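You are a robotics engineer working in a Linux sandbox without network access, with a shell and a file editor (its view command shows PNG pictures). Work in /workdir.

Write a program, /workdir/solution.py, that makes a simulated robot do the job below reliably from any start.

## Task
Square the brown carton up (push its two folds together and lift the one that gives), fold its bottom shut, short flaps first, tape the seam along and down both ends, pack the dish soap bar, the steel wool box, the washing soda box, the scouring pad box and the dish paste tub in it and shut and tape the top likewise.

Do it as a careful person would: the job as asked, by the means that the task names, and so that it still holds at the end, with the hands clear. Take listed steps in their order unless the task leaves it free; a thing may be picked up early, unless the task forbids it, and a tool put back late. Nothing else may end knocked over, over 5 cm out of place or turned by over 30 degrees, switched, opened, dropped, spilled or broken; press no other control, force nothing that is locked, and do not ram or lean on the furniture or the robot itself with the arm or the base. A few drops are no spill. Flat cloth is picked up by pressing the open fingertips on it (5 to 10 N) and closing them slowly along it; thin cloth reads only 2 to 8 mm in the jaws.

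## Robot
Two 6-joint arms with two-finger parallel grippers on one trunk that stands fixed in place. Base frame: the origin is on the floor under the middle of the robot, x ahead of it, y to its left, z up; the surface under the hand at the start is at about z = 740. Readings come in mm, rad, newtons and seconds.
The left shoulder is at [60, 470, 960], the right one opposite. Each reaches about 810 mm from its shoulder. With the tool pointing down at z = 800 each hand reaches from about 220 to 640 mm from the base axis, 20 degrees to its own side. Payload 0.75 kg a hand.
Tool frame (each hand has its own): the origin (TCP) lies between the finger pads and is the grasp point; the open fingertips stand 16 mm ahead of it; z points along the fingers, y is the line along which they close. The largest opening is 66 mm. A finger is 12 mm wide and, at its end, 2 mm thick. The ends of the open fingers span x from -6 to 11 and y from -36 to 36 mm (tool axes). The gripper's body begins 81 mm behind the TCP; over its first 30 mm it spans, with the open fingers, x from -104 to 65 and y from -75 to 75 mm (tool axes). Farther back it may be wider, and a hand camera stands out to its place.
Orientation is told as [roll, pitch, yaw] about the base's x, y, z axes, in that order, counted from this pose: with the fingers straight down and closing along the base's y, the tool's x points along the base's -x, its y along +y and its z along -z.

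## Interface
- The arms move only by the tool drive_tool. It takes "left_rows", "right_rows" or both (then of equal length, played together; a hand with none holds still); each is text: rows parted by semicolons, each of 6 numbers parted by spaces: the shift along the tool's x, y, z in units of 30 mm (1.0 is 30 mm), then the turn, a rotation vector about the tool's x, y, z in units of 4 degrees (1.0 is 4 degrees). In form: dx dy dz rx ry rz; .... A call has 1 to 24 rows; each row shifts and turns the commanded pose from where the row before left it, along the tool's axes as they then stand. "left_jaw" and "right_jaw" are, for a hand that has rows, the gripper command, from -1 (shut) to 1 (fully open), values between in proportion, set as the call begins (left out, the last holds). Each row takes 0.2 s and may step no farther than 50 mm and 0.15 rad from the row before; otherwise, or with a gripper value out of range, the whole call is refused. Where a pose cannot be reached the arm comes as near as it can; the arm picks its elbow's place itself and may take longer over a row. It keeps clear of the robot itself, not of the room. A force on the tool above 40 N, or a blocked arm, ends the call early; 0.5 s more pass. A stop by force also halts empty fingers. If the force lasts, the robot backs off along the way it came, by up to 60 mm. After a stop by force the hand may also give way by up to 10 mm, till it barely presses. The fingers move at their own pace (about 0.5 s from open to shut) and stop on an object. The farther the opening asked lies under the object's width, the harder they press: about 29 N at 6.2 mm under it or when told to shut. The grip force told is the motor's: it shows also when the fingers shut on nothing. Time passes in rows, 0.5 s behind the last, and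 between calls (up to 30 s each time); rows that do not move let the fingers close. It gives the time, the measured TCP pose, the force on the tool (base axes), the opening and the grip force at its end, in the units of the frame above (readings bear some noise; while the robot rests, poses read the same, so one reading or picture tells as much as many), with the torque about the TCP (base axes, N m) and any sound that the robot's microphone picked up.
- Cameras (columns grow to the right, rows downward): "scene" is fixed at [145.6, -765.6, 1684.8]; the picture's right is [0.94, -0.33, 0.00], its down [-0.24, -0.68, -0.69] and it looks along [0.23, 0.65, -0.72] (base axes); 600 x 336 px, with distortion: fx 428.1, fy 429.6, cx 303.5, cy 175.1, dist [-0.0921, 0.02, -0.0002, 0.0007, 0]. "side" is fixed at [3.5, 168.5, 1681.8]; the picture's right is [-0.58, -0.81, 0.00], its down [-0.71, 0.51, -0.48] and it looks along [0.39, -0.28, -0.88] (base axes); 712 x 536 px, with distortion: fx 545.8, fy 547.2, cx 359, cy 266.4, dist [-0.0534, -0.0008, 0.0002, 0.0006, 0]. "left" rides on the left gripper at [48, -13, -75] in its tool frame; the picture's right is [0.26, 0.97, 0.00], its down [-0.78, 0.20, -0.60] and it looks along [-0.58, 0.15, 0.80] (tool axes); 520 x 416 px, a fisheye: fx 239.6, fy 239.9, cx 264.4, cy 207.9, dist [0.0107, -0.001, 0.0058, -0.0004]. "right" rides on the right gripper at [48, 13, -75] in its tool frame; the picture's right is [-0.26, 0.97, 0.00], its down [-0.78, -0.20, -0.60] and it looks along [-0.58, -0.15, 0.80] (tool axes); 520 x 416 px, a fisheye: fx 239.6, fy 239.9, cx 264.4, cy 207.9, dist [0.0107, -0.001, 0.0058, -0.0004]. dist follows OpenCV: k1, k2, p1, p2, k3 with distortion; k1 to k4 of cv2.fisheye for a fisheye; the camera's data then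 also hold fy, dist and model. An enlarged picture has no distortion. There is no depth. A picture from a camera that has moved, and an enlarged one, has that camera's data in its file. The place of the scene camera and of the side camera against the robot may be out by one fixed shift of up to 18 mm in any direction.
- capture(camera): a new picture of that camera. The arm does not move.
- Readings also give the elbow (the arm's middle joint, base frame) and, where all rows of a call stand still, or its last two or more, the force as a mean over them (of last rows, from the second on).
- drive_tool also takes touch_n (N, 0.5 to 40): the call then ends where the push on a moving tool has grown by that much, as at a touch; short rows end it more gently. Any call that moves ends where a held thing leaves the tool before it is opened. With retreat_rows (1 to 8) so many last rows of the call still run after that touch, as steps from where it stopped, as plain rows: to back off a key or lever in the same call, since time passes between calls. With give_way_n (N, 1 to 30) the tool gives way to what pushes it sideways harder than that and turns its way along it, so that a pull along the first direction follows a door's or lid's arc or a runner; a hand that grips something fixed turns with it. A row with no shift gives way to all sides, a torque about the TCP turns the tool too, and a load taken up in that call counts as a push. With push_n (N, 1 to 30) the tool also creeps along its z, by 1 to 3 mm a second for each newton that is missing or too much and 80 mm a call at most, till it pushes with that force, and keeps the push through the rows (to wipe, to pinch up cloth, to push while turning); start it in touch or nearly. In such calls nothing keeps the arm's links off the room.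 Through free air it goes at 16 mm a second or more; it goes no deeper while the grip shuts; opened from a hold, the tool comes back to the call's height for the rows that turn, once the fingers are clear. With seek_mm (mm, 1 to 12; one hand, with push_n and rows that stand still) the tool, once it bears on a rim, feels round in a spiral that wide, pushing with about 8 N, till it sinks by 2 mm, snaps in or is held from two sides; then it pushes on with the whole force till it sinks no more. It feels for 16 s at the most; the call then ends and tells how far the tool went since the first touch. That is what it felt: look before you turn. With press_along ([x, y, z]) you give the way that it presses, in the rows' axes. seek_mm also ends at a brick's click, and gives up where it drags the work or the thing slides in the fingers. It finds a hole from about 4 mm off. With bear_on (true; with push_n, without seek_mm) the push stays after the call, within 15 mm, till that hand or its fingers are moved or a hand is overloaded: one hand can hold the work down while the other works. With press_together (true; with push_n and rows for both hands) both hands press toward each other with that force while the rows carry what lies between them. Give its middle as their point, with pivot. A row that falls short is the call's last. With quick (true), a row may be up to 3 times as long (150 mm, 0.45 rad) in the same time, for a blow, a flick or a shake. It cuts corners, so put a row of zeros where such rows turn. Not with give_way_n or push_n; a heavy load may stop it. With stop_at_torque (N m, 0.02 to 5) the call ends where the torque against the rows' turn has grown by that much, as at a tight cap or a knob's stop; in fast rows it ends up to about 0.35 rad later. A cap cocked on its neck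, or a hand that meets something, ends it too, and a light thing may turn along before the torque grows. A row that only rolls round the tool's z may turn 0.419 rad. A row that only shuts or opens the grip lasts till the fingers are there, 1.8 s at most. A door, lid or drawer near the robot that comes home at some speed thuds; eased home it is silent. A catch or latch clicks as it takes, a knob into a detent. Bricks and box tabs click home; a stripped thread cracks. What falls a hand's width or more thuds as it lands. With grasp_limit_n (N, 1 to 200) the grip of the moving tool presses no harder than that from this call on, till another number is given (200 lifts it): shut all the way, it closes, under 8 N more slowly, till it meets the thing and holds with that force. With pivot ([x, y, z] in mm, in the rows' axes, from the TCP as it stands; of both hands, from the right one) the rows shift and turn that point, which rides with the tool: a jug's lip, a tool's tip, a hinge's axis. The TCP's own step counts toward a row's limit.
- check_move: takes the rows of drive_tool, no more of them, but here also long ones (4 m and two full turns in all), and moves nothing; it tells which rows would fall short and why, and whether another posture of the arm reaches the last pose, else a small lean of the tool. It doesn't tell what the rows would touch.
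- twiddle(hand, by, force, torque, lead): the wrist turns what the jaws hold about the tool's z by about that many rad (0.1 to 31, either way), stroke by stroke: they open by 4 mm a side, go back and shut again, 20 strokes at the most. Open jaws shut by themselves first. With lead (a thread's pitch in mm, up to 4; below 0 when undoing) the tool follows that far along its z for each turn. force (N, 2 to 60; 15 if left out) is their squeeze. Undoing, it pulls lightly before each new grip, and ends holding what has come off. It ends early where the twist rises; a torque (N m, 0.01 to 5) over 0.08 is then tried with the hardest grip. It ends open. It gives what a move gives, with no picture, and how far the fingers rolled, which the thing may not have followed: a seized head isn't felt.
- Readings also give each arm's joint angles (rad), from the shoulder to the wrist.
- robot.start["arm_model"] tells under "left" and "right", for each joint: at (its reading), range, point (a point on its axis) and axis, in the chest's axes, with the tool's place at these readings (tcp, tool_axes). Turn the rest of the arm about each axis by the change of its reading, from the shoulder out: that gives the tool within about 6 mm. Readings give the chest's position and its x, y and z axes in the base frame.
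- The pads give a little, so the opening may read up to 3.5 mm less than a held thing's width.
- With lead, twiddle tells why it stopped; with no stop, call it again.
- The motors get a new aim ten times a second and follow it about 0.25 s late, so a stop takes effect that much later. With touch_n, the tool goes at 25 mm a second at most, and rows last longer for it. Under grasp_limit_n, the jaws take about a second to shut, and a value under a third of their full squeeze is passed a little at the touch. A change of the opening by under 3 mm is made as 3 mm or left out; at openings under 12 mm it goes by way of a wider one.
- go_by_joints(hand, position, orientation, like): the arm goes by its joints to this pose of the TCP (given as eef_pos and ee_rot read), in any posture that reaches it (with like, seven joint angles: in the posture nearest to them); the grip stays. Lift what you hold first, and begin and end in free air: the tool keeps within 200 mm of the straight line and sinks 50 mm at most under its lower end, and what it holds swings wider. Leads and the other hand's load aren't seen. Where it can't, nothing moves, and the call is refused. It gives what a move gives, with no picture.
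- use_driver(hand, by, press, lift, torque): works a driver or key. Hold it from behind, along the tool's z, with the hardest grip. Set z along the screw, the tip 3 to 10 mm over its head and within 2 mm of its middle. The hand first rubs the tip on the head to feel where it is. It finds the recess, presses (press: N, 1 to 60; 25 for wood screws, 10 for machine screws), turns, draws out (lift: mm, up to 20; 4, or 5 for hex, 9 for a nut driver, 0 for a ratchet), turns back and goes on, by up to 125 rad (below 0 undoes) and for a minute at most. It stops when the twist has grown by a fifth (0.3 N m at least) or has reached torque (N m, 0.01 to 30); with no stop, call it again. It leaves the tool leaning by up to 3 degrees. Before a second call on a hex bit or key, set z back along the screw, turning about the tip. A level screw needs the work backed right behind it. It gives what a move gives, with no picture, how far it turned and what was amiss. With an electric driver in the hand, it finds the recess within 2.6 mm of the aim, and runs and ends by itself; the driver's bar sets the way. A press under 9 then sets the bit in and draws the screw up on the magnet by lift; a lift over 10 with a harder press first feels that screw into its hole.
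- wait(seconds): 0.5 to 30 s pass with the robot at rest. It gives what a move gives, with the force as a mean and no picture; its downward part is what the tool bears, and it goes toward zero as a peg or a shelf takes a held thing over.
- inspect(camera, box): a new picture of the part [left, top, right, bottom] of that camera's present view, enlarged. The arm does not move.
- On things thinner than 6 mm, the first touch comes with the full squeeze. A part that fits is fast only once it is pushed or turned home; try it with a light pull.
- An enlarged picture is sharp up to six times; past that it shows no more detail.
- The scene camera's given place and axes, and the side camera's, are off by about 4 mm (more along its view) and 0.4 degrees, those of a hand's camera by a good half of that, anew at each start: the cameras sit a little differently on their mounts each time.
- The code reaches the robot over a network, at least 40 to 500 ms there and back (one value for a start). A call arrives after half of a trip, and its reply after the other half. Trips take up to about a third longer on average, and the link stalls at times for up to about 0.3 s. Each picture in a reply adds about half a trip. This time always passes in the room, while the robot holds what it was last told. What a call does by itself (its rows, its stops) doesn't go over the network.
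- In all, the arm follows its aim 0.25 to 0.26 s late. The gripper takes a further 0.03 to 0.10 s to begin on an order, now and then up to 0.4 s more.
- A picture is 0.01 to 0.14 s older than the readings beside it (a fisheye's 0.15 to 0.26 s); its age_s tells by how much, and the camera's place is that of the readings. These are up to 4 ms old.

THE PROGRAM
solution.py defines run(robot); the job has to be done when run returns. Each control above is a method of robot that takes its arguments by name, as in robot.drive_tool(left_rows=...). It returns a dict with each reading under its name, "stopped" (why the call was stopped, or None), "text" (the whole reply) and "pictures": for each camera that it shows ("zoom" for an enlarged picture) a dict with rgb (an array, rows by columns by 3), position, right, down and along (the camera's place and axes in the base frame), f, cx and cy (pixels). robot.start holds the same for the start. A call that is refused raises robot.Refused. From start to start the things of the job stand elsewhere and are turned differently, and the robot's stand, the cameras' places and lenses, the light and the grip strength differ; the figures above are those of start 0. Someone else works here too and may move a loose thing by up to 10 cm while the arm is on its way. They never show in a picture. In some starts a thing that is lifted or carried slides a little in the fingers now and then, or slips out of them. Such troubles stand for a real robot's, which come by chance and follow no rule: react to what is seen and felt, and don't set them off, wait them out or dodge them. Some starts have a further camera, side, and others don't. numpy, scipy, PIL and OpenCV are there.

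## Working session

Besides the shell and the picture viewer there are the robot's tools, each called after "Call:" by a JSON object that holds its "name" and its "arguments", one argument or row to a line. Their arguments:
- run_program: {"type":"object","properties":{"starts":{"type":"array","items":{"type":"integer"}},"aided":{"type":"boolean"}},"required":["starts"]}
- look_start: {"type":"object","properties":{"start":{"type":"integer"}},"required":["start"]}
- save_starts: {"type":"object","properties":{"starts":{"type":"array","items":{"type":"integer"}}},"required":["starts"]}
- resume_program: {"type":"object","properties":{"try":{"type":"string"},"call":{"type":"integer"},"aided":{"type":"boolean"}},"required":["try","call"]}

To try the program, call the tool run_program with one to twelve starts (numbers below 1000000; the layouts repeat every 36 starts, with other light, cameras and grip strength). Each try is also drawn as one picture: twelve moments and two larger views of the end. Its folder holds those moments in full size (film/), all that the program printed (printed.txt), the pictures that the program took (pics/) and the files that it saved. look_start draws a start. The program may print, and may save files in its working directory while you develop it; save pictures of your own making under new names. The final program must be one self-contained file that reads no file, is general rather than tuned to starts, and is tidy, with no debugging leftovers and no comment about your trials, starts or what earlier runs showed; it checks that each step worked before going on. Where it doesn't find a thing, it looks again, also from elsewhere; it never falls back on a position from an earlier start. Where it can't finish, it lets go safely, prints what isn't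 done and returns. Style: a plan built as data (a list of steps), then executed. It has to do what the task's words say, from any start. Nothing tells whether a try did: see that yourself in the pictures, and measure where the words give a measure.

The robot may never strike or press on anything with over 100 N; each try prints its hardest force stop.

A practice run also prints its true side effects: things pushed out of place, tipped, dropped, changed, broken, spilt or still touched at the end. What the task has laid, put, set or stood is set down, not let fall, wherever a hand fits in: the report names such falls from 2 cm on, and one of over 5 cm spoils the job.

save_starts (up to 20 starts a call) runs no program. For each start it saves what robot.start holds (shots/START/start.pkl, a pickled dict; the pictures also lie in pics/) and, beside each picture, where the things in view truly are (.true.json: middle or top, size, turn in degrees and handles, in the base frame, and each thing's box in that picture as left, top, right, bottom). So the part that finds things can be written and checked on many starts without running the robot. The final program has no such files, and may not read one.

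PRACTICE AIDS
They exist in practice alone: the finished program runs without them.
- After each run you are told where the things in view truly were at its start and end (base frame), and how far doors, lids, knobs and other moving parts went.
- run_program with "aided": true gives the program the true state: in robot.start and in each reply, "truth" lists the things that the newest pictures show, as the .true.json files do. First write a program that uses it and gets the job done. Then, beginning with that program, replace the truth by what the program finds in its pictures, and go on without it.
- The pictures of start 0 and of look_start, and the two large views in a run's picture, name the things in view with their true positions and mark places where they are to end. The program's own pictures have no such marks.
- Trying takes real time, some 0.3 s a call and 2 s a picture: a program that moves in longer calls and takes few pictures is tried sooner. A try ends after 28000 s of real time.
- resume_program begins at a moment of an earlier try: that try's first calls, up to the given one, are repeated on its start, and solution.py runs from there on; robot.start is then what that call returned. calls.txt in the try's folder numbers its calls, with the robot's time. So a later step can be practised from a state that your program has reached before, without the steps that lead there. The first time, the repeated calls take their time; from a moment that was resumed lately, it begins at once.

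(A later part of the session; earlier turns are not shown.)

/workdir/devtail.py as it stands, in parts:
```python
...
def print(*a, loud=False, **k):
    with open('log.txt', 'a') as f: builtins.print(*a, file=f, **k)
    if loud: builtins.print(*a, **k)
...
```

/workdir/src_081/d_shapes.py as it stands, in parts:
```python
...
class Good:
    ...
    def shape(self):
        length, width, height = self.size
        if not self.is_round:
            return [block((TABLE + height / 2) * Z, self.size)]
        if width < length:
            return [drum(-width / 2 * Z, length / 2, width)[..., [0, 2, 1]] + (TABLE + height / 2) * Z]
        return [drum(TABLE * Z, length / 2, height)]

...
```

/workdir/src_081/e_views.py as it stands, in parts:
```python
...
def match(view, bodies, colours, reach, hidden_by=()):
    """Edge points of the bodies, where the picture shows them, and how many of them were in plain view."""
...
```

```bash
cd /workdir; python3 - <<'E'
import cv2,numpy as np
def crop(f,box,w=640):
    im=cv2.imread(f); print(f,im.shape)
    x0,y0,x1,y1=box; H,W=im.shape[:2]
    c=im[int(y0*H):int(y1*H),int(x0*W):int(x1*W)]
    return cv2.resize(c,(w,480),interpolation=cv2.INTER_CUBIC)
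a=[crop('runs/082_start4342/film/10_530s.png',(0.25,0.1,0.65,0.7)),crop('runs/082_start4421/film/10_566s.png',(0.35,0.05,0.8,0.85)),
 crop('runs/082_start4342/pics/257_left.png',(0,0,1,1)),crop('runs/082_start4421/pics/296_left.png',(0,0,1,1))]
cv2.imwrite('v/a.png',np.vstack([np.hstack(a[:2]),np.hstack(a[2:])]))
E
for s in 4342 4421; do grep -n -A40 '== 7' runs/083_start$s/log.txt | cut -c1-210; done
```

```text
runs/082_start4342/film/10_530s.png (400, 640, 3)
runs/082_start4421/film/10_566s.png (400, 640, 3)
runs/082_start4342/pics/257_left.png (416, 520, 3)
runs/082_start4421/pics/296_left.png (416, 520, 3)
38:== 7 fold the long bottom flaps done at call 211 t=448
39-   eyes #213 fit: [638.22, -19.71, 61.81] 0.97 117
40-   rig 218 reached [-2.6 -0.1 -1.1]
41-#223 gripped: l[381.9 -22.2 913. ] d[-2.5  1.9 -0.9] F[ 4. -4.  8.] w0 r[ 605.9 -132.1  766.3] d[-1.3 -0.7 -1.6] F[ 8.  3. -0.] w22 
42-   eyes #231 held gun: [-0.0, -0.09, -0.0, 6.07, 1.46, -4.49] 0.58 92 [473.27, -204.66, 851.06]
43-#232 plumb 40: l[380.5 -24.2 912.7] d[-3.7 -0.1 -1.3] F[-7.  7. 15.] w0 r[ 441.3 -188.9 1074.8] d[-4.3  3.7 -0.2] F[ 6.  3. -4.] w22 
44-== 8 take the tape gun for the bottom done at call 232 t=481
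45-#236 roll -133 -66: l[380.7 -24.3 912.7] d[-3.5 -0.3 -1.3] F[-4.  5. 15.] w0 r[ 247.6  125.1 1061.5] d[ -1.9   2.  -10.5] F[ 0.  0. -1.] w22 
46-      rigid[-130.3   -2.2  -76.2] lean 5 F[ 0.1  0.6 -0.6] M[-14.1 -15.7  -4. ] w217
47-  [239] heard: rip
48-#240 roll -88 -45: l[381.3 -24.6 912.5] d[-3.  -0.6 -1.4] F[-1.  0. 14.] w0 r[ 277.9   89.6 1095.8] d[ 1.2 -2.5  2.8] F[-5.  6. -9.] w23 
49-      rigid[-84.8  -3.3 -42.2] lean 5 F[-7.4  0.8 -8.6] M[ 13.9 114.8   2. ] w234
50-  [241] heard: rip, rip, rip
51-#242 roll -88 -10: l[381.7 -24.6 912.5] d[-2.6 -0.6 -1.4] F[-3.  2. 15.] w0 r[ 319.7   53.7 1141.9] d[ 6.4 -8.  15.5] F[ 3. 13.  3.] w23 
52-      rigid[-70.5   7.1   4.8] lean 15 F[-6.6 11.1  3.1] M[-10.6  35.1  -3. ] w234
53-#244 roll -95 26: l[381.7 -24.6 912.5] d[-2.6 -0.6 -1.4] F[-3.  2. 16.] w0 r[ 315.4   56.  1162.3] d[-3.7 -0.1  3.1] F[ 5. 12.  1.] w22 
54-      rigid[-97.2  -3.1  29.1] lean 21 F[-4.6 12.4  1.4] M[ 10.3 -24.5  -1. ] w217
55-  [248] heard: rip
56-#249 roll -45 12: l[381.8 -24.6 912.4] d[-2.5 -0.6 -1.5] F[-2.  0. 16.] w0 r[ 333.    51.1 1148.4] d[ 4.3  0.9 -1.8] F[-4. -6.  3.] w22 
57-      rigid[-41.5   3.9  10.2] lean 11 F[ 1.3 -7.3  2.7] M[34.1 38.2  3. ] w217
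58-  [251] heard: rip, rip
59-  [252] heard: rip
60-#253 roll 35 12: l[412.7  25.8 912.8] d[-2.7  0.1 -1.2] F[-4.  4. 14.] w0 r[ 433.4  -48.6 1139.8] d[ 4.4 -3.3 -0.2] F[0. 1. 6.] w22 
61-      rigid[47.8 -0.   9.6] lean 24 F[-0.8  1.   5.7] M[ 16.3  35.4 -11. ] w217
62-  [254] heard: rip, rip
63-  [255] heard: rip
64-#256 roll 108 11: l[412.8  25.5 912.9] d[-2.6 -0.1 -1.1] F[-3.  4. 14.] w0 r[ 541.9 -151.8 1087.7] d[  7.9  -9.5 -15.2] F[-11.  -2.  -8.] w22 
65-      rigid[134.8  -6.5 -14. ] lean 42 F[-6.4 -9.3 -7.9] M[ -3.6 -53.6 -19. ] w217
66-#258 roll 136 -12: l[412.6  25.3 912.9] d[-2.8 -0.3 -1.1] F[-1.  4. 14.] w0 r[ 620.5 -218.   972.8] d[ 4.8 -6.2  7.8] F[-7.  0. -3.] w22 
67-      rigid[144.    5.7  -4.7] lean 82 F[-5.5 -4.4 -3.3] M[ -6.4 -53.5  -2. ] w217
68-  [262] heard: rip
69-#263 roll 106 -14: l[412.6  25.3 912.9] d[-2.8 -0.3 -1.1] F[-4.  5. 15.] w0 r[ 593.7 -195.1  958.2] d[ 1.3 -2.4 -4.6] F[11. -6. -8.] w23 
70-      rigid[108.8   0.7 -19.4] lean 82 F[12.   3.4 -7.6] M[   0.5 -109.7  -10. ] w229
71-#265 roll 106 -48: l[412.6  25.3 912.9] d[-2.8 -0.3 -1.1] F[-4.  4. 15.] w0 r[ 591.7 -193.9  924.2] d[-0.3 -0.8 -3.8] F[ 8. -6. -1.] w23 
72-      rigid[108.1  -0.7 -58.1] lean 81 F[ 9.3  1.  -1.3] M[  -7.9 -106.5   14. ] w229
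73-  [267] heard: snap
74-#268 roll 215 -20: l[412.7  25.1 912.9] d[-2.7 -0.5 -1.1] F[-3.  3. 15.] w0 r[ 543.3 -146.2 1106.2] d[-2.3  3.8 -7.6] F[ 1. -1. -8.] w22 
75-      rigid[212.9  -2.1 -28. ] lean 19 F[ 1.5  0.2 -7.9] M[-13.9 -11.5  12. ] w221
76-== 9 tape the bottom done at call 270 t=558
77-undone: []
34:== 7 fold the long bottom flaps done at call 179 t=380
35-   eyes #181 fit: [634.08, -20.59, 62.13] 0.98 119
36-   rig 186 reached [-0.6 -0.7  2. ]
37-#190 gripped: l[380.5 -26.6 911.2] d[ 0.1  1.3 -2.7] F[ 3. -1.  7.] w0 r[ 604.9 -132.8  767.6] d[ 1.  -0.4 -0.4] F[5. 3. 0.] w22 
38-   eyes #198 held gun: [-0.01, -0.17, 0.0, 5.4, 0.82, -2.21] 0.49 69 [487.72, -194.4, 854.51]
39-   eyes #204 held gun: [-0.02, -0.19, 0.01, 1.75, 0.37, -3.65] 0.48 68 [490.73, -192.54, 855.17]
40-#205 plumb 40: l[379.8 -28.9 911.2] d[-0.5 -1.  -2.7] F[-6.  7. 14.] w0 r[ 443.9 -197.4 1072.9] d[-0.4 -1.7 -2. ] F[ 5.  3. -5.] w22 
41-== 8 take the tape gun for the bottom done at call 205 t=417
42-#209 roll -133 -66: l[379.9 -29.1 911.1] d[-0.4 -1.2 -2.8] F[-5.  4. 14.] w0 r[ 243.9  119.1 1071.7] d[-2.5 -1.   3.3] F[-0.  1. -1.] w22 
43-      rigid[-132.5   -1.   -62.6] lean 6 F[-0.6  0.2 -1.3] M[-23.2 -13.3 -12. ] w218
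44-  [211] heard: rip
45-#212 roll -88 -45: l[380.2 -29.2 911.2] d[-0.1 -1.3 -2.7] F[-2.  1. 14.] w0 r[ 277.3   89.6 1086.6] d[ 3.8  1.  -2.6] F[-3.  6. -9.] w25 
46-      rigid[-78.6   0.7 -47. ] lean 3 F[-6.   2.2 -8.6] M[19.4 99.7 20. ] w247
47-  [213] heard: rip, rip
48-#214 roll -88 -10: l[380.5 -29.3 911.3] d[ 0.2 -1.4 -2.6] F[-1.  1. 14.] w0 r[ 312.2   56.6 1119.7] d[ 4.8 -0.1 -2.9] F[ 0. 16. -0.] w25 
49-      rigid[-78.2   0.5 -13.6] lean 15 F[-10.3  11.7  -0.5] M[-18.2  59.4   6. ] w247
50-#216 roll -95 26: l[380.5 -29.3 911.2] d[ 0.2 -1.4 -2.7] F[-2.  3. 16.] w0 r[ 315.3   57.  1150.4] d[-0.8  2.6 -5.4] F[ 4. 11. -0.] w22 
51-      rigid[-97.5  -0.   20.6] lean 21 F[-4.  10.7 -0.2] M[ -1.4 -19.1  -3. ] w218
52-  [219] heard: rip, rip
53-#220 roll -45 12: l[380.5 -29.1 911. ] d[ 0.2 -1.2 -2.9] F[-1.  2. 15.] w0 r[ 327.9   45.2 1151.8] d[ 2.6 -2.   5.1] F[-4. -5.  4.] w22 
54-      rigid[-40.3   3.2  17.1] lean 11 F[ 0.6 -5.8  4.1] M[18.9 48.8  3. ] w218
55-  [222] heard: rip, rip
56-  [223] heard: rip
57-#224 roll 35 12: l[413.3  21.9 911.7] d[-1.2 -0.8 -2.3] F[-3.  3. 14.] w0 r[ 427.9  -55.1 1141.4] d[ 3.  -7.6  4.3] F[-1.  0.  4.] w22 
58-      rigid[47.4 -1.8 14.9] lean 25 F[-0.7 -0.3  4.3] M[ 4.5 24.6 -6. ] w220
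59-  [225] heard: rip
60-  [226] heard: rip
61-#227 roll 108 12: l[413.3  21.8 911.6] d[-1.2 -0.8 -2.4] F[-1.  2. 14.] w0 r[ 537.6 -154.5 1089.8] d[  7.7 -11.  -11.7] F[-10.  -2.  -6.] w23 
62-      rigid[134.   -4.2  -8.8] lean 42 F[-5.4 -8.1 -6.4] M[  7.7 -37.8 -12. ] w226
63-#229 roll 136 -12: l[413.4  21.8 911.7] d[-1.1 -0.7 -2.3] F[-2.  2. 14.] w0 r[ 613.7 -217.7  976.2] d[ 3.7 -3.9 10.4] F[-12.  -0.  -3.] w23 
64-      rigid[140.9   6.5   0.3] lean 82 F[-8.3 -8.  -2.6] M[-11.  -64.7 -11. ] w226
65-  [232] heard: rip
66-#233 roll 106 -14: l[413.4  21.8 911.6] d[-1.1 -0.8 -2.4] F[-2.  4. 14.] w0 r[ 587.7 -197.6  957.8] d[ 1.  -2.8 -5.4] F[17. -4. -8.] w25 
67-      rigid[108.4  -0.8 -18.5] lean 82 F[15.3  8.6 -8. ] M[  -0.6 -105.4    3. ] w248
68-#235 roll 106 -49: l[413.3  21.9 911.6] d[-1.2 -0.7 -2.4] F[-1.  3. 14.] w0 r[ 586.8 -196.1  924.4] d[-0.1 -1.6 -3.3] F[-1. -8.  1.] w25 
69-      rigid[107.5  -1.4 -54.5] lean 82 F[ 4.9 -6.5  1.3] M[ -1.7 -80.6  15. ] w248
70-  [237] heard: snap
71-#238 roll 215 -20: l[413.4  21.8 911.6] d[-1.1 -0.7 -2.4] F[-2.  2. 14.] w0 r[ 545.9 -153.9 1106.7] d[ 3.5 -1.7 -3.9] F[ 3.  0. -7.] w24 
72-      rigid[220.2   1.1 -24.2] lean 20 F[ 1.8  1.9 -6.9] M[ 10.  -16.7  -7. ] w239
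73-== 9 tape the bottom done at call 240 t=487
74-undone: []
```

View /workdir/v/a.png

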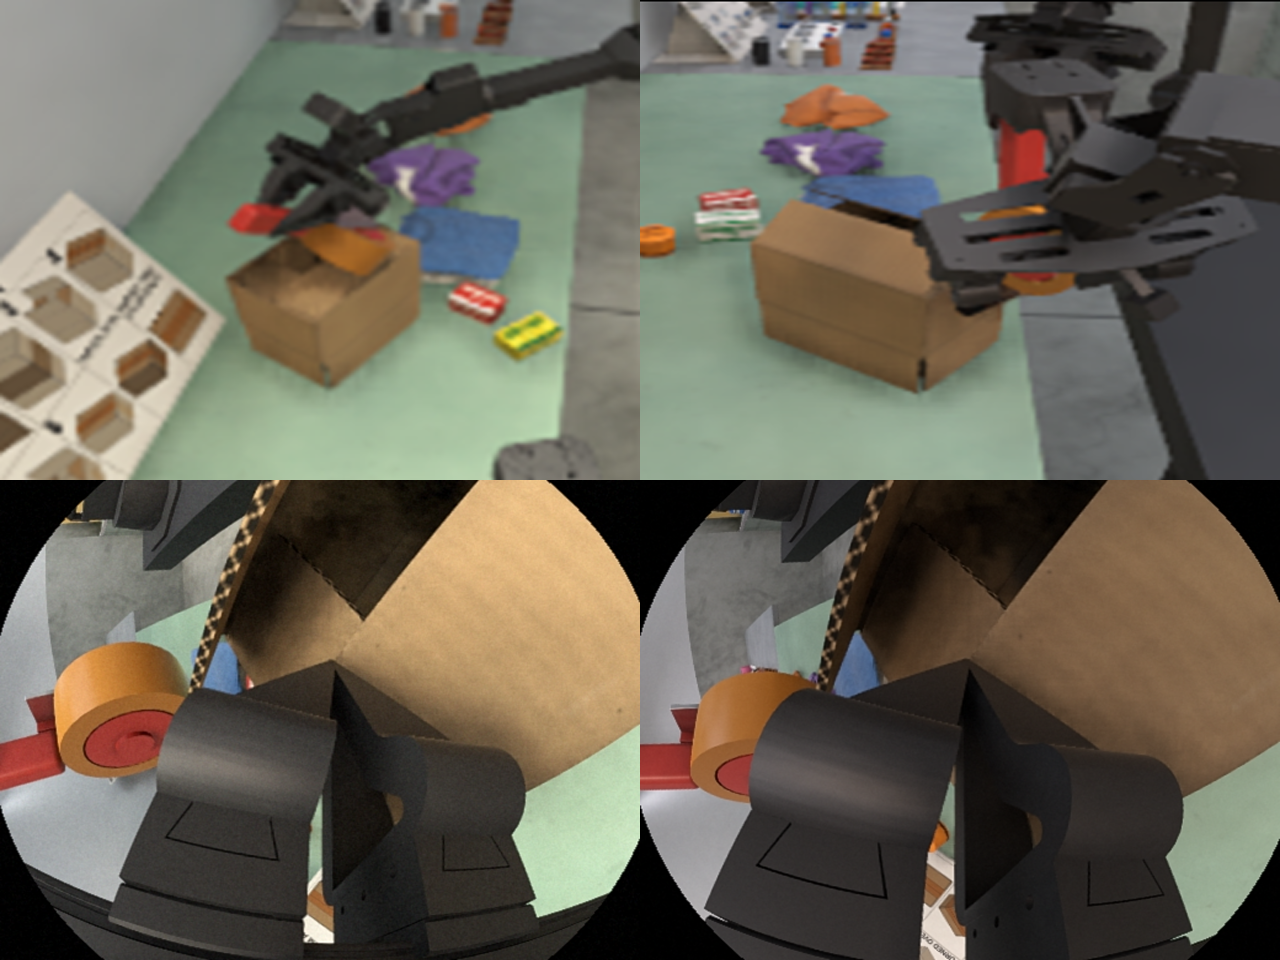

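```bash
cd /workdir; python3 - <<'E'
import glob,re,collections
# rips heard per roll segment in all dev logs since run 060
rows=[]
for f in sorted(glob.glob('runs/0[6-8]*/log.txt')):
    seq=[];n=0
    for l in open(f):
        if 'heard' in l: n+=l.count('rip')
        m=re.match(r'#\d+ roll (-?\d+) (-?\d+)',l)
        if m: seq.append((int(m[1]),int(m[2]),n)); n=0
        if l.startswith('== 9') or l.startswith('== 24') or (l.startswith('TROUBLE') and seq):
            if seq: rows.append((f,l[:5],seq))
            seq=[]
        if l.startswith('== 8') or l.startswith('== 23'): n=0
print(len(rows))
c=collections.Counter()
for f,k,seq in rows:
    first=[x for x in seq if x[0]==-45]
    wall=sum(x[2] for x in seq if x[0] in(-88,-78,-68))
    over=[x[2] for x in seq if x[0]==-95]
    mid=[x[2] for x in seq if x[0]==35]; far=[x[2] for x in seq if x[0]==108]
    if first: c[(k.strip(),first[0][2])]+=1
    if first and (first[0][2]==0 or len(mid)>1 or len(far)>1 or k.startswith('TROU')): print(f[5:-8],k,seq)
print(sorted(c.items()))
E
```

```text
96
071_start0 == 9  [(-136, -20, 0), (-108, -53, 0), (-108, -12, 0), (-104, -53, 0), (-104, -12, 0), (-100, -53, 0), (-100, -12, 2), (-93, 26, 0), (-45, 12, 2), (35, 12, 3), (106, 12, 3), (132, 12, 0), (108, -10, 1), (108, -58, 0), (215, -20, 0)]
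071_start0 == 24 [(-136, -20, 0), (-108, -53, 1), (-108, -12, 1), (-93, 26, 0), (-45, 12, 1), (35, 12, 4), (106, 12, 3), (132, 12, 0), (108, -10, 1), (108, -58, 0), (215, -20, 0)]
071_start15 == 9  [(-136, -20, 0), (-108, -53, 0), (-108, -12, 1), (-93, 26, 0), (-45, 12, 1), (35, 12, 4), (106, 12, 3), (132, 12, 0), (108, -10, 0), (108, -58, 0), (104, -10, 0), (104, -58, 0), (100, -10, 0), (100, -58, 1), (215, -20, 1)]
071_start20 == 9  [(-136, -20, 0), (-108, -53, 0), (-108, -12, 1), (-93, 26, 0), (-45, 12, 1), (35, 12, 3), (106, 12, 3), (132, 12, 0), (108, -10, 0), (108, -58, 0), (104, -10, 0), (104, -58, 0), (100, -10, 0), (100, -58, 1), (215, -20, 1)]
071_start24 == 9  [(-136, -20, 0), (-108, -53, 0), (-108, -12, 0), (-104, -53, 0), (-104, -12, 0), (-100, -53, 0), (-100, -12, 0), (-93, 26, 0), (-45, 12, 1), (35, 12, 1), (-45, 24, 0), (35, 8, 0), (-45, 24, 0), (35, 4, 0), (106, 12, 0), (35, 24, 0), (106, 8, 0), (35, 24, 0), (106, 4, 0), (132, 12, 0), (108, -10, 0), (108, -58, 0), (104, -10, 0), (104, -58, 0), (100, -10, 0), (100, -58, 0), (215, -20, 0)]
071_start32 == 9  [(-136, -20, 0), (-108, -53, 0), (-108, -12, 2), (-93, 26, 0), (-45, 12, 1), (35, 12, 3), (106, 12, 3), (132, 12, 0), (108, -10, 1), (108, -58, 1), (215, -20, 0)]
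071_start32 TROUB [(-136, -20, 0), (-108, -53, 0), (-108, -12, 0), (-104, -53, 0), (-104, -12, 0), (-100, -53, 0), (-100, -12, 0), (-93, 26, 0), (-45, 12, 0), (-93, 24, 0), (-45, 8, 0), (-93, 24, 0), (-45, 4, 0), (35, 12, 0), (-45, 24, 0), (35, 8, 0), (-45, 24, 0), (35, 4, 0), (106, 12, 0), (35, 24, 0), (106, 8, 0), (35, 24, 0), (106, 4, 0), (132, 12, 0), (108, -10, 0), (108, -58, 0), (104, -10, 0), (104, -58, 0), (100, -10, 0), (100, -58, 0), (215, -20, 0)]
071_start33 == 9  [(-136, -20, 0), (-108, -53, 0), (-108, -12, 0), (-104, -53, 0), (-104, -12, 2), (-93, 26, 0), (-45, 12, 1), (35, 12, 3), (106, 12, 2), (132, 12, 0), (108, -10, 0), (108, -58, 0), (104, -10, 1), (104, -58, 0), (215, -20, 0)]
071_start33 == 24 [(-136, -20, 0), (-108, -53, 1), (-108, -12, 2), (-93, 26, 0), (-45, 12, 1), (35, 12, 4), (106, 12, 2), (132, 12, 0), (108, -10, 1), (108, -58, 2), (215, -20, 0)]
071_start4 == 9  [(-136, -20, 0), (-108, -53, 0), (-108, -12, 2), (-93, 26, 0), (-45, 12, 1), (35, 12, 4), (106, 12, 3), (132, 12, 0), (108, -10, 1), (108, -58, 1), (215, -20, 0)]
071_start5 == 9  [(-136, -20, 0), (-108, -53, 0), (-108, -12, 1), (-93, 26, 0), (-45, 12, 1), (35, 12, 3), (106, 12, 3), (132, 12, 0), (108, -10, 1), (108, -58, 0), (215, -20, 0)]
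071_start5 == 24 [(-136, -20, 0), (-108, -53, 1), (-108, -12, 1), (-93, 26, 0), (-45, 12, 1), (35, 12, 4), (106, 12, 3), (132, 12, 0), (108, -10, 2), (108, -58, 0), (215, -20, 1)]
071_start9 == 9  [(-136, -20, 0), (-108, -53, 0), (-108, -12, 1), (-93, 26, 0), (-45, 12, 1), (35, 12, 4), (106, 12, 3), (132, 12, 0), (108, -10, 0), (108, -58, 0), (104, -10, 0), (104, -58, 0), (100, -10, 1), (100, -58, 1), (215, -20, 1)]
072_start545 TROUB [(-133, -66, 0), (-88, -45, 1), (-88, -10, 3), (-95, 26, 0), (-45, 12, 1), (35, 12, 3), (100, 12, 3), (136, -12, 0)]
073_start810 == 24 [(-133, -66, 0), (-88, -45, 2), (-88, -10, 3), (-95, 26, 0), (-45, 12, 0), (-93, 24, 0), (-45, 8, 0), (-93, 24, 0), (-45, 4, 1), (35, 12, 5), (100, 12, 2), (136, -12, 0), (106, -14, 1), (106, -50, 2), (215, -20, 0)]
076_start1050 TROUB [(-133, -66, 0), (-88, -45, 2), (-88, -10, 0), (-95, 26, 0), (-45, 12, 0), (-93, 24, 0), (-45, 8, 0), (-93, 24, 0), (-45, 4, 0)]
[(('== 24', 0), 1), (('== 24', 1), 31), (('== 24', 2), 3), (('== 9', 1), 41), (('== 9', 2), 7), (('TROUB', 0), 2), (('TROUB', 1), 1)]
```

```bash
cd /workdir; grep -B3 -A22 'plumb' runs/076_start1050/log.txt | cut -c1-200 | head -50; echo; grep -A26 '== 23' runs/073_start810/log.txt | cut -c1-200
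cat > solution.py <<'E'
import numpy as np, cv2
def _proj(c, P):
    Q = (np.asarray(P, float) - c['position']) @ np.c_[c['right'], c['down'], c['along']]; x, y = Q[..., 0] / Q[..., 2], Q[..., 1] / Q[..., 2]
    return np.stack([c['f'] * x + c['cx'], c['f'] * y + c['cy']], -1)
def run(robot):
    print(robot.start['text'][:1200])
    for cam in ('scene', 'side'):
        try: c = robot.capture(camera=cam)['pictures'][cam]
        except Exception as e: print(e); continue
        P = np.array([290., 70, 910]); uv = _proj(c, P[None])[0]; d = (P - c['position']) @ c['along']; H, W = c['rgb'].shape[:2]
        w = min(W, max(380 * c['f'] / d, W / 6)); h = w * H / W; x = np.clip(uv[0] - w / 2, 0, W - w); y = np.clip(uv[1] - h / 2, 0, H - h)
        r = robot.inspect(camera=cam, box=[int(v) for v in (x, y, x + w, y + h)]); cv2.imwrite(f'z_{cam}.png', r['pictures']['zoom']['rgb'][:, :, ::-1])
    for cam in ('left', 'right'):
        cv2.imwrite(f'z_{cam}.png', robot.capture(camera=cam)['pictures'][cam]['rgb'][:, :, ::-1])
E
```

```text
#241 gripped: l[385.6 -20.3 912.4] d[-1.8  0.8 -1.5] F[ 3. -4.  8.] w0 r[586.1 -89.3 767.7] d[ 1.8 -0.1 -0.3] F[-5. -3.  2.] w22 Kb=88 Fb=90 Lb=91 Rb=90 box[348.  20. 861.] 138
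   eyes #249 held gun: [-0.0, -0.17, -0.01, 6.41, 1.85, -2.44] 0.53 88 [495.28, -197.55, 854.18]
   eyes #255 held gun: [-0.01, -0.26, -0.0, 4.22, 1.05, -0.87] 0.49 78 [509.39, -181.12, 858.29]
#256 plumb 44: l[384.8 -23.6 912.3] d[-2.5 -2.6 -1.6] F[-6.  4. 16.] w0 r[ 448.5 -194.2 1075.2] d[ 0.9 -1.5  0.1] F[ 8.  3. -4.] w22 Kb=88 Fb=90 Lb=91 Rb=90 box[347.5  18.5 862. ] 138
== 8 take the tape gun for the bottom done at call 256 t=494
#260 roll -133 -66: l[385.1 -23.3 912.4] d[-2.2 -2.3 -1.5] F[-6.  4. 16.] w0 r[ 250.3  123.4 1073.8] d[-0.8  0.5  2.5] F[ 0. -3. -3.] w22 Kb=88 Fb=90 Lb=91 Rb=90 box[347.5  19.  861.5] 138
      rigid[-131.2    0.9  -63.4] lean 5 F[ 2.  -1.8 -2.6] M[-4.5 -6.9  1. ] w218
  [263] heard: rip
#264 roll -88 -45: l[385.4 -23.4 912.3] d[-1.9 -2.4 -1.6] F[-3.  0. 15.] w0 r[ 283.1   89.9 1094.3] d[ 4.9 -1.6  2.2] F[-3.  4. -9.] w24 Kb=88 Fb=90 Lb=91 Rb=90 box[348.   18.5 861.5] 138
      rigid[-78.2   0.1 -42.5] lean 4 F[-4.9  1.  -8.9] M[24.6 93.9  6. ] w245
  [265] heard: rip, rip
#266 roll -88 -10: l[385.6 -23.5 912.2] d[-1.7 -2.5 -1.7] F[-4.  2. 15.] w0 r[ 321.2   53.2 1133.5] d[ 8.4 -6.3  8.2] F[ 2. 12.  2.] w24 Kb=88 Fb=90 Lb=91 Rb=90 box[348.5  18.5 861.5] 138
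      rigid[-72.3   2.5  -2.4] lean 16 F[-6.4 10.1  1.5] M[-10.3  28.7  -5. ] w245
#268 roll -95 26: l[385.6 -23.4 912.2] d[-1.7 -2.4 -1.7] F[-3.  3. 17.] w0 r[ 319.8   56.2 1155.8] d[-0.9  0.2 -2.6] F[ 5. 12.  2.] w22 Kb=88 Fb=90 Lb=91 Rb=90 box[348.5  18.5 861. ] 138
      rigid[-98.   -2.9  24. ] lean 22 F[-4.4 12.3  1.5] M[ -9.7 -35.   -1. ] w218
  [271] heard: rip
#272 roll -45 12: l[385.9 -23.5 912. ] d[-1.4 -2.5 -1.9] F[-3.  0. 15.] w0 r[ 332.8   48.5 1149.4] d[ 2.9 -1.   0. ] F[-3. -7.  2.] w22 Kb=90 Fb=90 Lb=91 Rb=90 box[348.5  18.5 861. ] 138
      rigid[-39.9   2.3  11.9] lean 10 F[ 2.1 -7.3  2. ] M[27.5 36.5  4. ] w218
  [274] heard: rip, rip
  [275] heard: rip, rip
#276 roll 35 12: l[417.2  24.8 912.4] d[-1.3 -1.  -1.6] F[-2.  3. 15.] w0 r[ 433.2  -52.  1138.3] d[ 3.1 -6.4 -1. ] F[-3.  0.  3.] w22 Kb=90 Fb=90 Lb=90 Rb=90 Kt=4 box[348.5  18.  861. ] 138
      rigid[46.8 -3.1  9.4] lean 25 F[-2.2 -1.8  3.4] M[15.3 32.  -8. ] w218
  [277] heard: rip, rip
  [278] heard: rip
#279 roll 108 11: l[417.4  24.6 912.4] d[-1.1 -1.1 -1.6] F[-2.  3. 15.] w0 r[ 542.4 -152.3 1087.2] d[  6.5 -10.5 -15.2] F[-10.  -2.  -7.] w22 Kb=90 Fb=90 Lb=90 Rb=90 Kt=4 box[348.5  18.  861.5] 138
      rigid[132.5  -4.1 -12.9] lean 42 F[-5.6 -8.4 -7.1] M[  5.3 -51.1 -12. ] w224
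--
#588 gripped: l[379.8 -31.2 843.5] d[-0.5  1.9 -1.1] F[ 4. -5.  5.] w0 r[592.4 -82.1 767.8] d[ 0.9 -0.3 -0.2] F[8. 6. 0.] w22 Kb=90 Rb=90 Kt=90 Ft=88 Lt=90 Rt=90 box[342.5   9.  792. ] 138
   eyes #596 held gun: [-0.01, -0.22, 0.01, 2.92, 1.09, -1.52] 0.53 70 [491.64, -190.27, 860.67]
   eyes #602 held gun: [-0.01, -0.28, 0.01, 2.57, 0.91, -1.39] 0.57 76 [506.62, -186.63, 862.71]
#603 plumb 48: l[379.6 -32.6 843.2] d[-0.5  0.5 -1.5] F[-6.  6. 14.] w0 r[ 442.7 -203.  1077.1] d[-1.6 -1.2  2. ] F[ 6.  4. -3.] w22 Kb=90 Rb=90 Kt=90 Ft=88 Lt=90 Rt=90 box[342.    9.5 792. ] 138
== 23 take the tape gun for the top done at call 603 t=1108
#607 roll -133 -66: l[379.7 -32.8 843.1] d[-0.4  0.3 -1.6] F[-3.  4. 16.] w0 r[244.7 111.2 998.7] d[ 0.1 -0.8 -2.2] F[-1. -4. -3.] w22 Kb=90 Rb=90 Kt=90 Ft=88 Lt=90 Rt=90 box[342.    9.5 792. ] 138
      rigid[-126.     2.8  -67.8] lean 4 F[ 2.3 -3.4 -3.1] M[10.8  3.1  8. ] w218
  [609] heard: rip, snap, rip
#610 roll -88 -45: l[379.8 -32.8 843.1] d[-0.3  0.3 -1.6] F[ 0. -0. 15.] w0 r[ 274.3   80.  1021.8] d[ 2.3 -0.7  0.2] F[-4.  8. -8.] w25 Kb=90 Rb=90 Kt=90 Ft=88 Lt=90 Rt=90 box[342.    9.5 792. ] 138
      rigid[-78.9   0.3 -44.2] lean 3 F[-7.9  3.  -8.5] M[ 13.8 104.9   5. ] w252
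#612 roll -88 -10: l[379.8 -32.8 843.1] d[-0.4  0.3 -1.6] F[ 0.  1. 15.] w0 r[ 311.    45.8 1061.5] d[ 4.6 -3.2  6.6] F[ 0. 11. -2.] w25 Kb=90 Rb=90 Kt=90 Ft=88 Lt=90 Rt=90 box[342.    9.5 792. ] 138
      rigid[-75.3   2.2  -4.3] lean 15 F[-7.5  8.3 -1.5] M[-11.7  55.7  -1. ] w252
#614 roll -95 26: l[379.8 -32.8 843.1] d[-0.4  0.3 -1.6] F[-0.  2. 17.] w0 r[ 310.4   47.7 1087.6] d[-4.1  1.8 -0.5] F[ 4. 10. -3.] w22 Kb=90 Rb=90 Kt=90 Ft=88 Lt=90 Rt=90 box[342.    9.5 792. ] 138
      rigid[-97.1  -0.7  25.1] lean 20 F[-3.2 10.1 -3.1] M[ 21.1 -20.   -7. ] w218
#619 roll -45 12: l[379.9 -32.8 843. ] d[-0.3  0.3 -1.7] F[-1.  1. 15.] w0 r[ 326.6   37.9 1076.6] d[ 3.  -1.4 -2.2] F[-4. -4.  4.] w23 Kb=90 Rb=90 Kt=90 Ft=88 Lt=90 Rt=90 box[342.    9.5 792. ] 138
      rigid[-42.7  -0.7   9.8] lean 11 F[ 0.  -5.5  3.9] M[12.7 63.1  1. ] w231
#621 roll -93 24: l[379.8 -32.9 843.1] d[-0.3  0.2 -1.6] F[-2.  1. 16.] w0 r[ 317.4   46.5 1081.3] d[ 0.4  0.7 -4.6] F[ 2.  6. -6.] w22 Kb=90 Rb=90 Kt=90 Ft=88 Lt=90 Rt=90 box[342.    9.5 792. ] 138
      rigid[-92.6  -0.4  19.3] lean 21 F[-2.6  5.9 -5.5] M[ 25.7 -26.6  -4. ] w218
#623 roll -45 8: l[379.9 -32.8 843. ] d[-0.3  0.3 -1.7] F[-1. -0. 15.] w0 r[ 325.6   39.8 1074.6] d[ 1.6 -0.  -0.3] F[-3. -3.  8.] w23 Kb=90 Rb=90 Kt=90 Ft=88 Lt=90 Rt=90 box[342.    9.5 792. ] 138
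      rigid[-46.8   1.1   7.8] lean 12 F[ 0.2 -4.   8.3] M[14.5 89.3  2. ] w231
#625 roll -93 24: l[379.9 -32.9 843.1] d[-0.3  0.2 -1.6] F[-1.  2. 16.] w0 r[ 316.7   46.2 1080.6] d[-0.1  0.8 -5.3] F[ 6. 11. -2.] w22 Kb=90 Rb=90 Kt=90 Ft=88 Lt=90 Rt=90 box[342.    9.5 792. ] 138
      rigid[-92.8  -1.6  18.5] lean 21 F[-3.  11.6 -2.1] M[-16.4 -35.4   4. ] w218
#627 roll -45 4: l[379.9 -32.9 843. ] d[-0.3  0.2 -1.7] F[-1.  0. 15.] w0 r[ 326.8   39.4 1071.8] d[ 2.6 -0.8  0.9] F[-2. -4. 11.] w24 Kb=90 Rb=90 Kt=90 Ft=88 Lt=91 Rt=90 box[342.    9.5 792. ] 138

== 23 take the tape gun for the top done at call 585 t=1200
#589 roll -133 -66: l[380.2 -31.7 842.4] d[-0.   0.8 -2.4] F[-6.  5. 15.] w0 r[ 249.   116.6 1007.5] d[-1.  -3.1  4. ] F[ 0. -1. -2.] w22 Kb=90 Rb=90 Kt=90 Ft=87 Lt=90 Rt=90 box[345.5  13.  792. ] 136
      rigid[-129.3    0.5  -61.9] lean 5 F[ 1.  -0.7 -1.5] M[-12.3 -13.2  -3. ] w220
  [592] heard: rip, snap, rip
#593 roll -88 -45: l[380.3 -31.9 842.3] d[ 0.   0.6 -2.5] F[-1.  1. 15.] w0 r[ 280.1   89.  1022. ] d[ 3.8  1.3 -2.2] F[ -4.   6. -10.] w24 Kb=90 Rb=90 Kt=90 Ft=87 Lt=90 Rt=90 box[345.5  13.  792. ] 1
      rigid[-83.5   0.  -47.1] lean 4 F[ -7.1   0.8 -10.3] M[ 31.2 117.5   5. ] w241
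  [594] heard: rip, rip, rip
#595 roll -88 -10: l[380.5 -32.  842.3] d[ 0.2  0.5 -2.5] F[-2.  4. 16.] w0 r[ 318.3   54.4 1062.2] d[ 7.9 -0.6  4.7] F[ 2. 13.  2.] w24 Kb=90 Rb=90 Kt=90 Ft=87 Lt=90 Rt=90 box[345.5  12.5 792. ] 136
      rigid[-80.5   4.3  -5.5] lean 17 F[-6.9 10.8  1.5] M[-26.4  64.8   6. ] w241
#597 roll -95 26: l[380.4 -32.  842.3] d[ 0.1  0.5 -2.5] F[-2.  2. 17.] w0 r[ 319.7   53.6 1085.8] d[ 2.1  3.2 -4.8] F[ 5.  9. -3.] w22 Kb=90 Rb=90 Kt=90 Ft=87 Lt=90 Rt=90 box[346.   12.5 792. ] 136
      rigid[-97.8  -0.3  21.7] lean 22 F[-2.6  9.8 -2.7] M[ 25.1 -20.3  -3. ] w220
#602 roll -45 12: l[380.5 -32.  842.2] d[ 0.2  0.5 -2.6] F[-2.  2. 16.] w0 r[ 330.8   43.  1080.5] d[ 3.3 -1.8 -1. ] F[-5. -8.  2.] w22 Kb=90 Rb=90 Kt=90 Ft=90 Lt=90 Rt=90 box[346.   12.5 792. ] 136
      rigid[-39.8   1.   10.9] lean 11 F[ 2.  -8.9  1.6] M[ 1.5 43.1  4. ] w220
#604 roll -93 24: l[380.5 -32.  842.2] d[ 0.2  0.5 -2.6] F[-2.  2. 16.] w0 r[ 320.5   50.6 1087.9] d[-0.2  0.2 -0.6] F[ 6. 12.  0.] w22 Kb=90 Rb=90 Kt=90 Ft=90 Lt=90 Rt=90 box[346.   12.5 792. ] 136
      rigid[-92.3  -1.   23.2] lean 21 F[-4.3 13.2  0.3] M[-22.6 -38.5   2. ] w220
#606 roll -45 8: l[380.6 -32.  842.2] d[ 0.3  0.5 -2.6] F[-1.  1. 16.] w0 r[ 328.6   43.  1077.4] d[ 1.2 -1.8 -0.2] F[-4. -7.  3.] w23 Kb=90 Rb=90 Kt=90 Ft=90 Lt=90 Rt=90 box[346.   12.5 792. ] 136
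      rigid[-43.7  -0.8   7.8] lean 11 F[ 2.  -8.2  2.7] M[19.7 73.2  8. ] w230
#608 roll -93 24: l[380.5 -32.1 842.2] d[ 0.2  0.4 -2.6] F[-2.  2. 16.] w0 r[ 321.7   49.8 1088.9] d[ 0.3 -1.3  0.4] F[ 6. 12.  0.] w22 Kb=90 Rb=90 Kt=90 Ft=90 Lt=90 Rt=90 box[346.   12.5 792. ] 136
      rigid[-91.9  -0.8  24.4] lean 21 F[-3.9 12.8  0. ] M[-19.1 -36.4   1. ] w220
  [609] heard: rip
#610 roll -45 4: l[380.7 -32.  842.2] d[ 0.4  0.5 -2.6] F[-2.  1. 15.] w0 r[ 329.5   43.8 1076.4] d[ 1.4 -1.8  2.7] F[-4. -6.  7.] w23 Kb=90 Rb=90 Kt=90 Ft=90 Lt=90 Rt=90 box[346.   12.5 792. ] 136
      rigid[-45.4   2.2   6.9] lean 12 F[ 1.4 -7.7  7.3] M[35.7 96.9  5. ] w230
  [612] heard: rip, rip, rip
  [613] heard: rip, rip
#614 roll 35 12: l[414.1  20.  842.8] d[-0.3  1.6 -2. ] F[ 0.  2. 15.] w0 r[ 432.9  -59.6 1065. ] d[ 6.1 -7.7 -6.3] F[-3. -1.  3.] w22 Fb=90 Rb=90 Kt=90 Ft=90 Lt=90 Rt=90 box[346.   12.5 792. ] 136
      rigid[50.2 -5.4  4.1] lean 25 F[-1.2 -2.5  3.4] M[ 3.2 18.3 -3. ] w223
  [615] heard: rip, rip
```

Call:
{"name": "resume_program", "arguments": {
  "try": "082_start4342",
  "call": 234
}}

```text
start 4342: the program ran to its end; ended at 501 s after 6 calls; force stops 0; side effects: ct box back bottom is still touched; ct gun is still touched; picture: runs/084_start4342/film.png
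truly, at the start (base frame, mm): dish soap bar middle [331.0, -239.0, 755.0], turned -134.0 degrees; brown carton inside top [426.0, 101.0, 813.0], turned -100.0 degrees; steel wool box middle [426.0, -202.0, 760.0], turned -106.0 degrees; washing soda box middle [507.0, -212.0, 758.0], turned -96.0 degrees; scouring pad box middle [587.0, -255.0, 759.0], turned -91.0 degrees; dish paste tub middle [686.0, -267.0, 759.0], turned 128.0 degrees; brown carton front bottom flap middle [385.0, 109.0, 742.0], turned to 0.0 degrees (shut 90.0, open 0.0); brown carton left bottom flap middle [394.0, 138.0, 748.0], turned to 0.0 degrees (shut 90.0, open 0.0); brown carton back bottom flap middle [360.0, -29.0, 751.0], turned to 0.0 degrees (shut 90.0, open 0.0); brown carton left wall middle [475.0, 123.0, 748.0], turned to 2.0 degrees (shut 90.0, open 0.0); brown carton right bottom flap middle [359.0, -59.0, 744.0], turned to -0.0 degrees (shut 90.0, open 0.0); brown carton back wall middle [445.0, -44.0, 751.0], turned to 178.0 degrees (shut 90.0, open 0.0); brown carton right wall middle [440.0, -74.0, 744.0], turned to 2.0 degrees (shut 90.0, open 0.0); brown carton left top flap middle [556.0, 109.0, 748.0], turned to 0.0 degrees (shut 90.0, open 0.0); brown carton front top flap middle [555.0, 78.0, 742.0], turned to 0.0 degrees (shut 90.0, open 0.0); brown carton back top flap middle [530.0, -60.0, 751.0], turned to 0.0 degrees (shut 90.0, open 0.0)
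truly, at the end (base frame, mm): brown carton middle [286.0, -43.0, 861.0], turned -43.0 degrees; dish soap bar middle [331.0, -239.0, 755.0], turned -134.0 degrees; brown carton inside top [334.0, 10.0, 906.0], turned -43.0 degrees; steel wool box middle [639.0, -414.0, 760.0], turned -174.0 degrees; washing soda box middle [414.0, -286.0, 758.0], turned 169.0 degrees; scouring pad box middle [617.0, -334.0, 759.0], turned 175.0 degrees; dish paste tub middle [686.0, -267.0, 759.0], turned 128.0 degrees; brown carton right bottom flap middle [386.0, -36.0, 908.0], turned to 90.4 degrees (shut 90.0, open 0.0); brown carton back bottom flap middle [363.0, 32.0, 912.0], turned to 90.4 degrees (shut 90.0, open 0.0); brown carton front bottom flap middle [305.0, -23.0, 934.0], turned to 52.1 degrees (shut 90.0, open 0.0); brown carton right wall middle [411.0, -61.0, 861.0], turned to 87.4 degrees (shut 90.0, open 0.0); brown carton back wall middle [387.0, 58.0, 861.0], turned to 92.6 degrees (shut 90.0, open 0.0); brown carton left bottom flap middle [287.0, 51.0, 908.0], turned to 90.4 degrees (shut 90.0, open 0.0); red tape gun middle [273.0, 70.0, 1072.0], turned 145.0 degrees; brown carton right top flap middle [411.0, -61.0, 779.0], turned to 0.0 degrees (shut 90.0, open 0.0); brown carton left wall middle [262.0, 77.0, 861.0], turned to 87.4 degrees (shut 90.0, open 0.0)
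truly, parts that move: brown carton front bottom flap turns from 90 (shut) to 0 (open) degrees: 0 at the start, 0 to 90.4 on the way, 52.1 at the end; brown carton left bottom flap turns from 90 (shut) to 0 (open) degrees: 0 at the start, 0 to 147.2 on the way, 90.4 at the end; brown carton back bottom flap turns from 90 (shut) to 0 (open) degrees: 0 at the start, -8.4 to 90.4 on the way, 90.4 at the end; brown carton left wall turns from 90 (shut) to 0 (open) degrees: 2 at the start, 2 to 135 on the way, 87.4 at the end; brown carton right bottom flap turns from 90 (shut) to 0 (open) degrees: -0 at the start, -0 to 147.2 on the way, 90.4 at the end; brown carton back wall turns from 90 (shut) to 0 (open) degrees: 178 at the start, 45 to 178 on the way, 92.6 at the end; brown carton right wall turns from 90 (shut) to 0 (open) degrees: 2 at the start, 2 to 135 on the way, 87.4 at the end; brown carton left top flap turns from 90 (shut) to 0 (open) degrees: 0 at the start, 0 to 0 on the way, -0 at the end
t: 499.1
left_eef_pos: [378.7, -19.0, 915.7]
left_ee_rot: [-0.723, 0.049, -0.424]
left_force: [-1.2, 1.6, 15.1]
left_mean force: [-0.78, 1.09, 15.31]
left_moment: [-0.06, 0.18, -0.09]
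left_grip_width: 0.0
left_grasp_force: 24.6
left_joint angles: [0.775, 0.719, 0.0, 1.124, 0.757, 1.173, 0.106]
left_elbow: [233.1, 299.9, 1146.0]
right_eef_pos: [323.4, 28.7, 1143.8]
right_ee_rot: [0.298, -0.797, 0.538]
right_force: [-6.6, -3.3, -3.6]
right_mean force: [-6.61, -2.94, -4.17]
right_moment: [1.46, 0.85, -0.29]
right_grip_width: 25.8
right_grasp_force: 33.7
right_joint angles: [1.134, 0.206, 0.0, 1.246, -0.185, 0.869, 0.527]
right_elbow: [110.0, -362.0, 1242.0]
right joints allow a turn about the tool's z of: [2.618, -3.491]
chest position: [-0.2, 0.1, 960.2]
chest axes: [[1.0, 0.0, 0.0003], [0.0, 1.0, -0.0001], [-0.0003, 0.0001, 1.0]]
```

```bash
cd /workdir; cp final_081.py solution.py; grep -n -A75 '^def on_lid' src/m_job.py; python3 mont.py v/a.png 4 0.6 runs/084_start4342/z_side.png runs/082_start4342/pics/233_left.png runs/082_start4342/pics/241_right.png runs/082_start4342/pics/257_left.png runs/082_start4421/pics/261_left.png runs/082_start4421/pics/290_left.png runs/082_start4421/pics/296_left.png runs/082_start4421/pics/297_right.png $(ls runs/083_start4342/pics/*left.png | tail -2) $(ls runs/083_start4421/pics/*left.png | tail -2)
```

```text
329:def on_lid(job, s, t, lift, newtons=0):
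330-    lane = job.lane()
331-    return way(lane.at(s, t, job.hinge + lift), on_edge(lane.yaw - 72, 45, -1), -newtons * Z)
332-
333-
334-def hold_lid(job, slant):
335-    """The left hand, holding both long flaps down, swivels on its fingertip."""
336-    job.rig.go("left", way(job.rig.aimed_tip("left"), on_edge(job.lane().yaw - slant, 45, -1), -HOLD_DOWN * Z), spin=4, hold=1)
337-
338-
339-def lid_is_held(job):
340-    return (abs(job.lane().local(job.rig.tip("left")) - vec(55, -9, job.hinge)) < (30, 18, 11)).all()
341-
342-
343-def fold_long_flaps(job):
344-    """Turn the carton for taping and fold its long flaps. The left hand ends up holding both down."""
345-    rig, goal, places = job.rig, job.taping_place(), {"left": -6, "right": -30}
346-
347-    def pushing(hand, angle, bite=0, newtons=0, reach=54):
348-        lane, side = job.lane(), SIDES[hand]
349-        R = on_lid(job, 0, 0, 0)[1] if hand == "left" else pointing(lane.yaw + 90, 45)
350-        return on_flap(lane.at(places[hand], side * 71.75, job.hinge), side * lane.across, R, angle, reach, bite, newtons)
351-
352-    def fold(start, *hands):
353-        rig.move(**{hand: [pushing(hand, 0, -35, reach=110), pushing(hand, start, -15)] for hand in hands}, jaws=dict.fromkeys(hands, 0))
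354-        rig.settle(*hands)
355-        rig.move(**{hand: [pushing(hand, start), *[pushing(hand, angle, 0, 7) for angle in np.arange(start + 12, 80, 13)],
356-                           pushing(hand, 90, 0, HOLD_DOWN + 2)] for hand in hands}, step=7, hold=1)
357-        job.note(hands[0] + " folded")
358-        require(all(abs(rig.lag(hand)[2]) < 10 for hand in hands), "a long flap does not lie flat under the finger")
359-
360-    if job.taped:
361-        slide_shut_box(job, goal)
362-        rig.go("left", on_lid(job, 55, -9, 90), on_lid(job, 55, -9, 20), jaw=0)
363-        rig.settle("left")
364-        return rig.go("left", on_lid(job, 55, -9, 2), on_lid(job, 55, -9, 2, HOLD_DOWN), step=8, hold=1)
365-    job.see_box(job.box, job.flaps)
366-    far, _, near, _ = job.flaps
367-    if far < 25:
368-        take_far_flap(job, goal)
369-        rig.go("left", way(rig.aimed_tip("left") - 3 * Z, rig.aim("left")[1], -10 * Z), hold=1)
370-        fold(max(0, near - 10), "right")
371-        job.box = Spot(job.box.centre + job.box.across * (rig.lag("left") @ job.box.across), job.box.yaw)
372-        let_flap_go(job)
373-        job.see_box(job.box, (0, 90, 90, 90), hands=["left"])
374-        fold(0, "left")
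375-    else:
376-        fold(min(far, near, 70) - 15, *HANDS)
377-    rig.go("left", on_lid(job, 0, 17, 8), on_lid(job, 45, 12, 9), on_lid(job, 55, -9, 9), on_lid(job, 55, -9, 2, HOLD_DOWN), step=8, hold=1)
378-    if not job.box.near(goal, 28, 7):
379-        job.box = goal
380-        rig.move([on_lid(job, 55, -9, 2, HOLD_DOWN)], [pushing("right", 90, 0, HOLD_DOWN)], step=5, spin=2, hold=1)
381-    rig.go("right", pushing("right", 90, -14), pushing("right", 60, -90), step=15)
382-    hold_lid(job, 45)
383-    job.note("held")
384-    job.see_box(job.box, SHUT, (50, 89, 50, 89), hands=["right"])
385-    require(min(job.flaps[::2]) > 72 and lid_is_held(job), "the long flaps are not held down")
386-
387-
388-def slide_shut_box(job, goal):
389-    for _ in range(4):
390-        if job.box.near(goal, 15, 5):
391-            return
392-        slide_box(job, goal, job.hinge + BOARD, 7)
393-        job.see_box(goal, SHUT)
394-    raise Trouble("the carton does not come to its place")
395-
396-
397-def turn_over(job):
398-    """Squeeze the end walls between the fingertips, lift the carton and roll it half a turn."""
399-    rig, goal = job.rig, job.station(90, 370)
400-    slide_shut_box(job, goal)
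401-    start = job.box
402-
403-    def squeezing(share, lift, gap=-2, newtons=10):
404-        spot = start.toward(goal, share)
```

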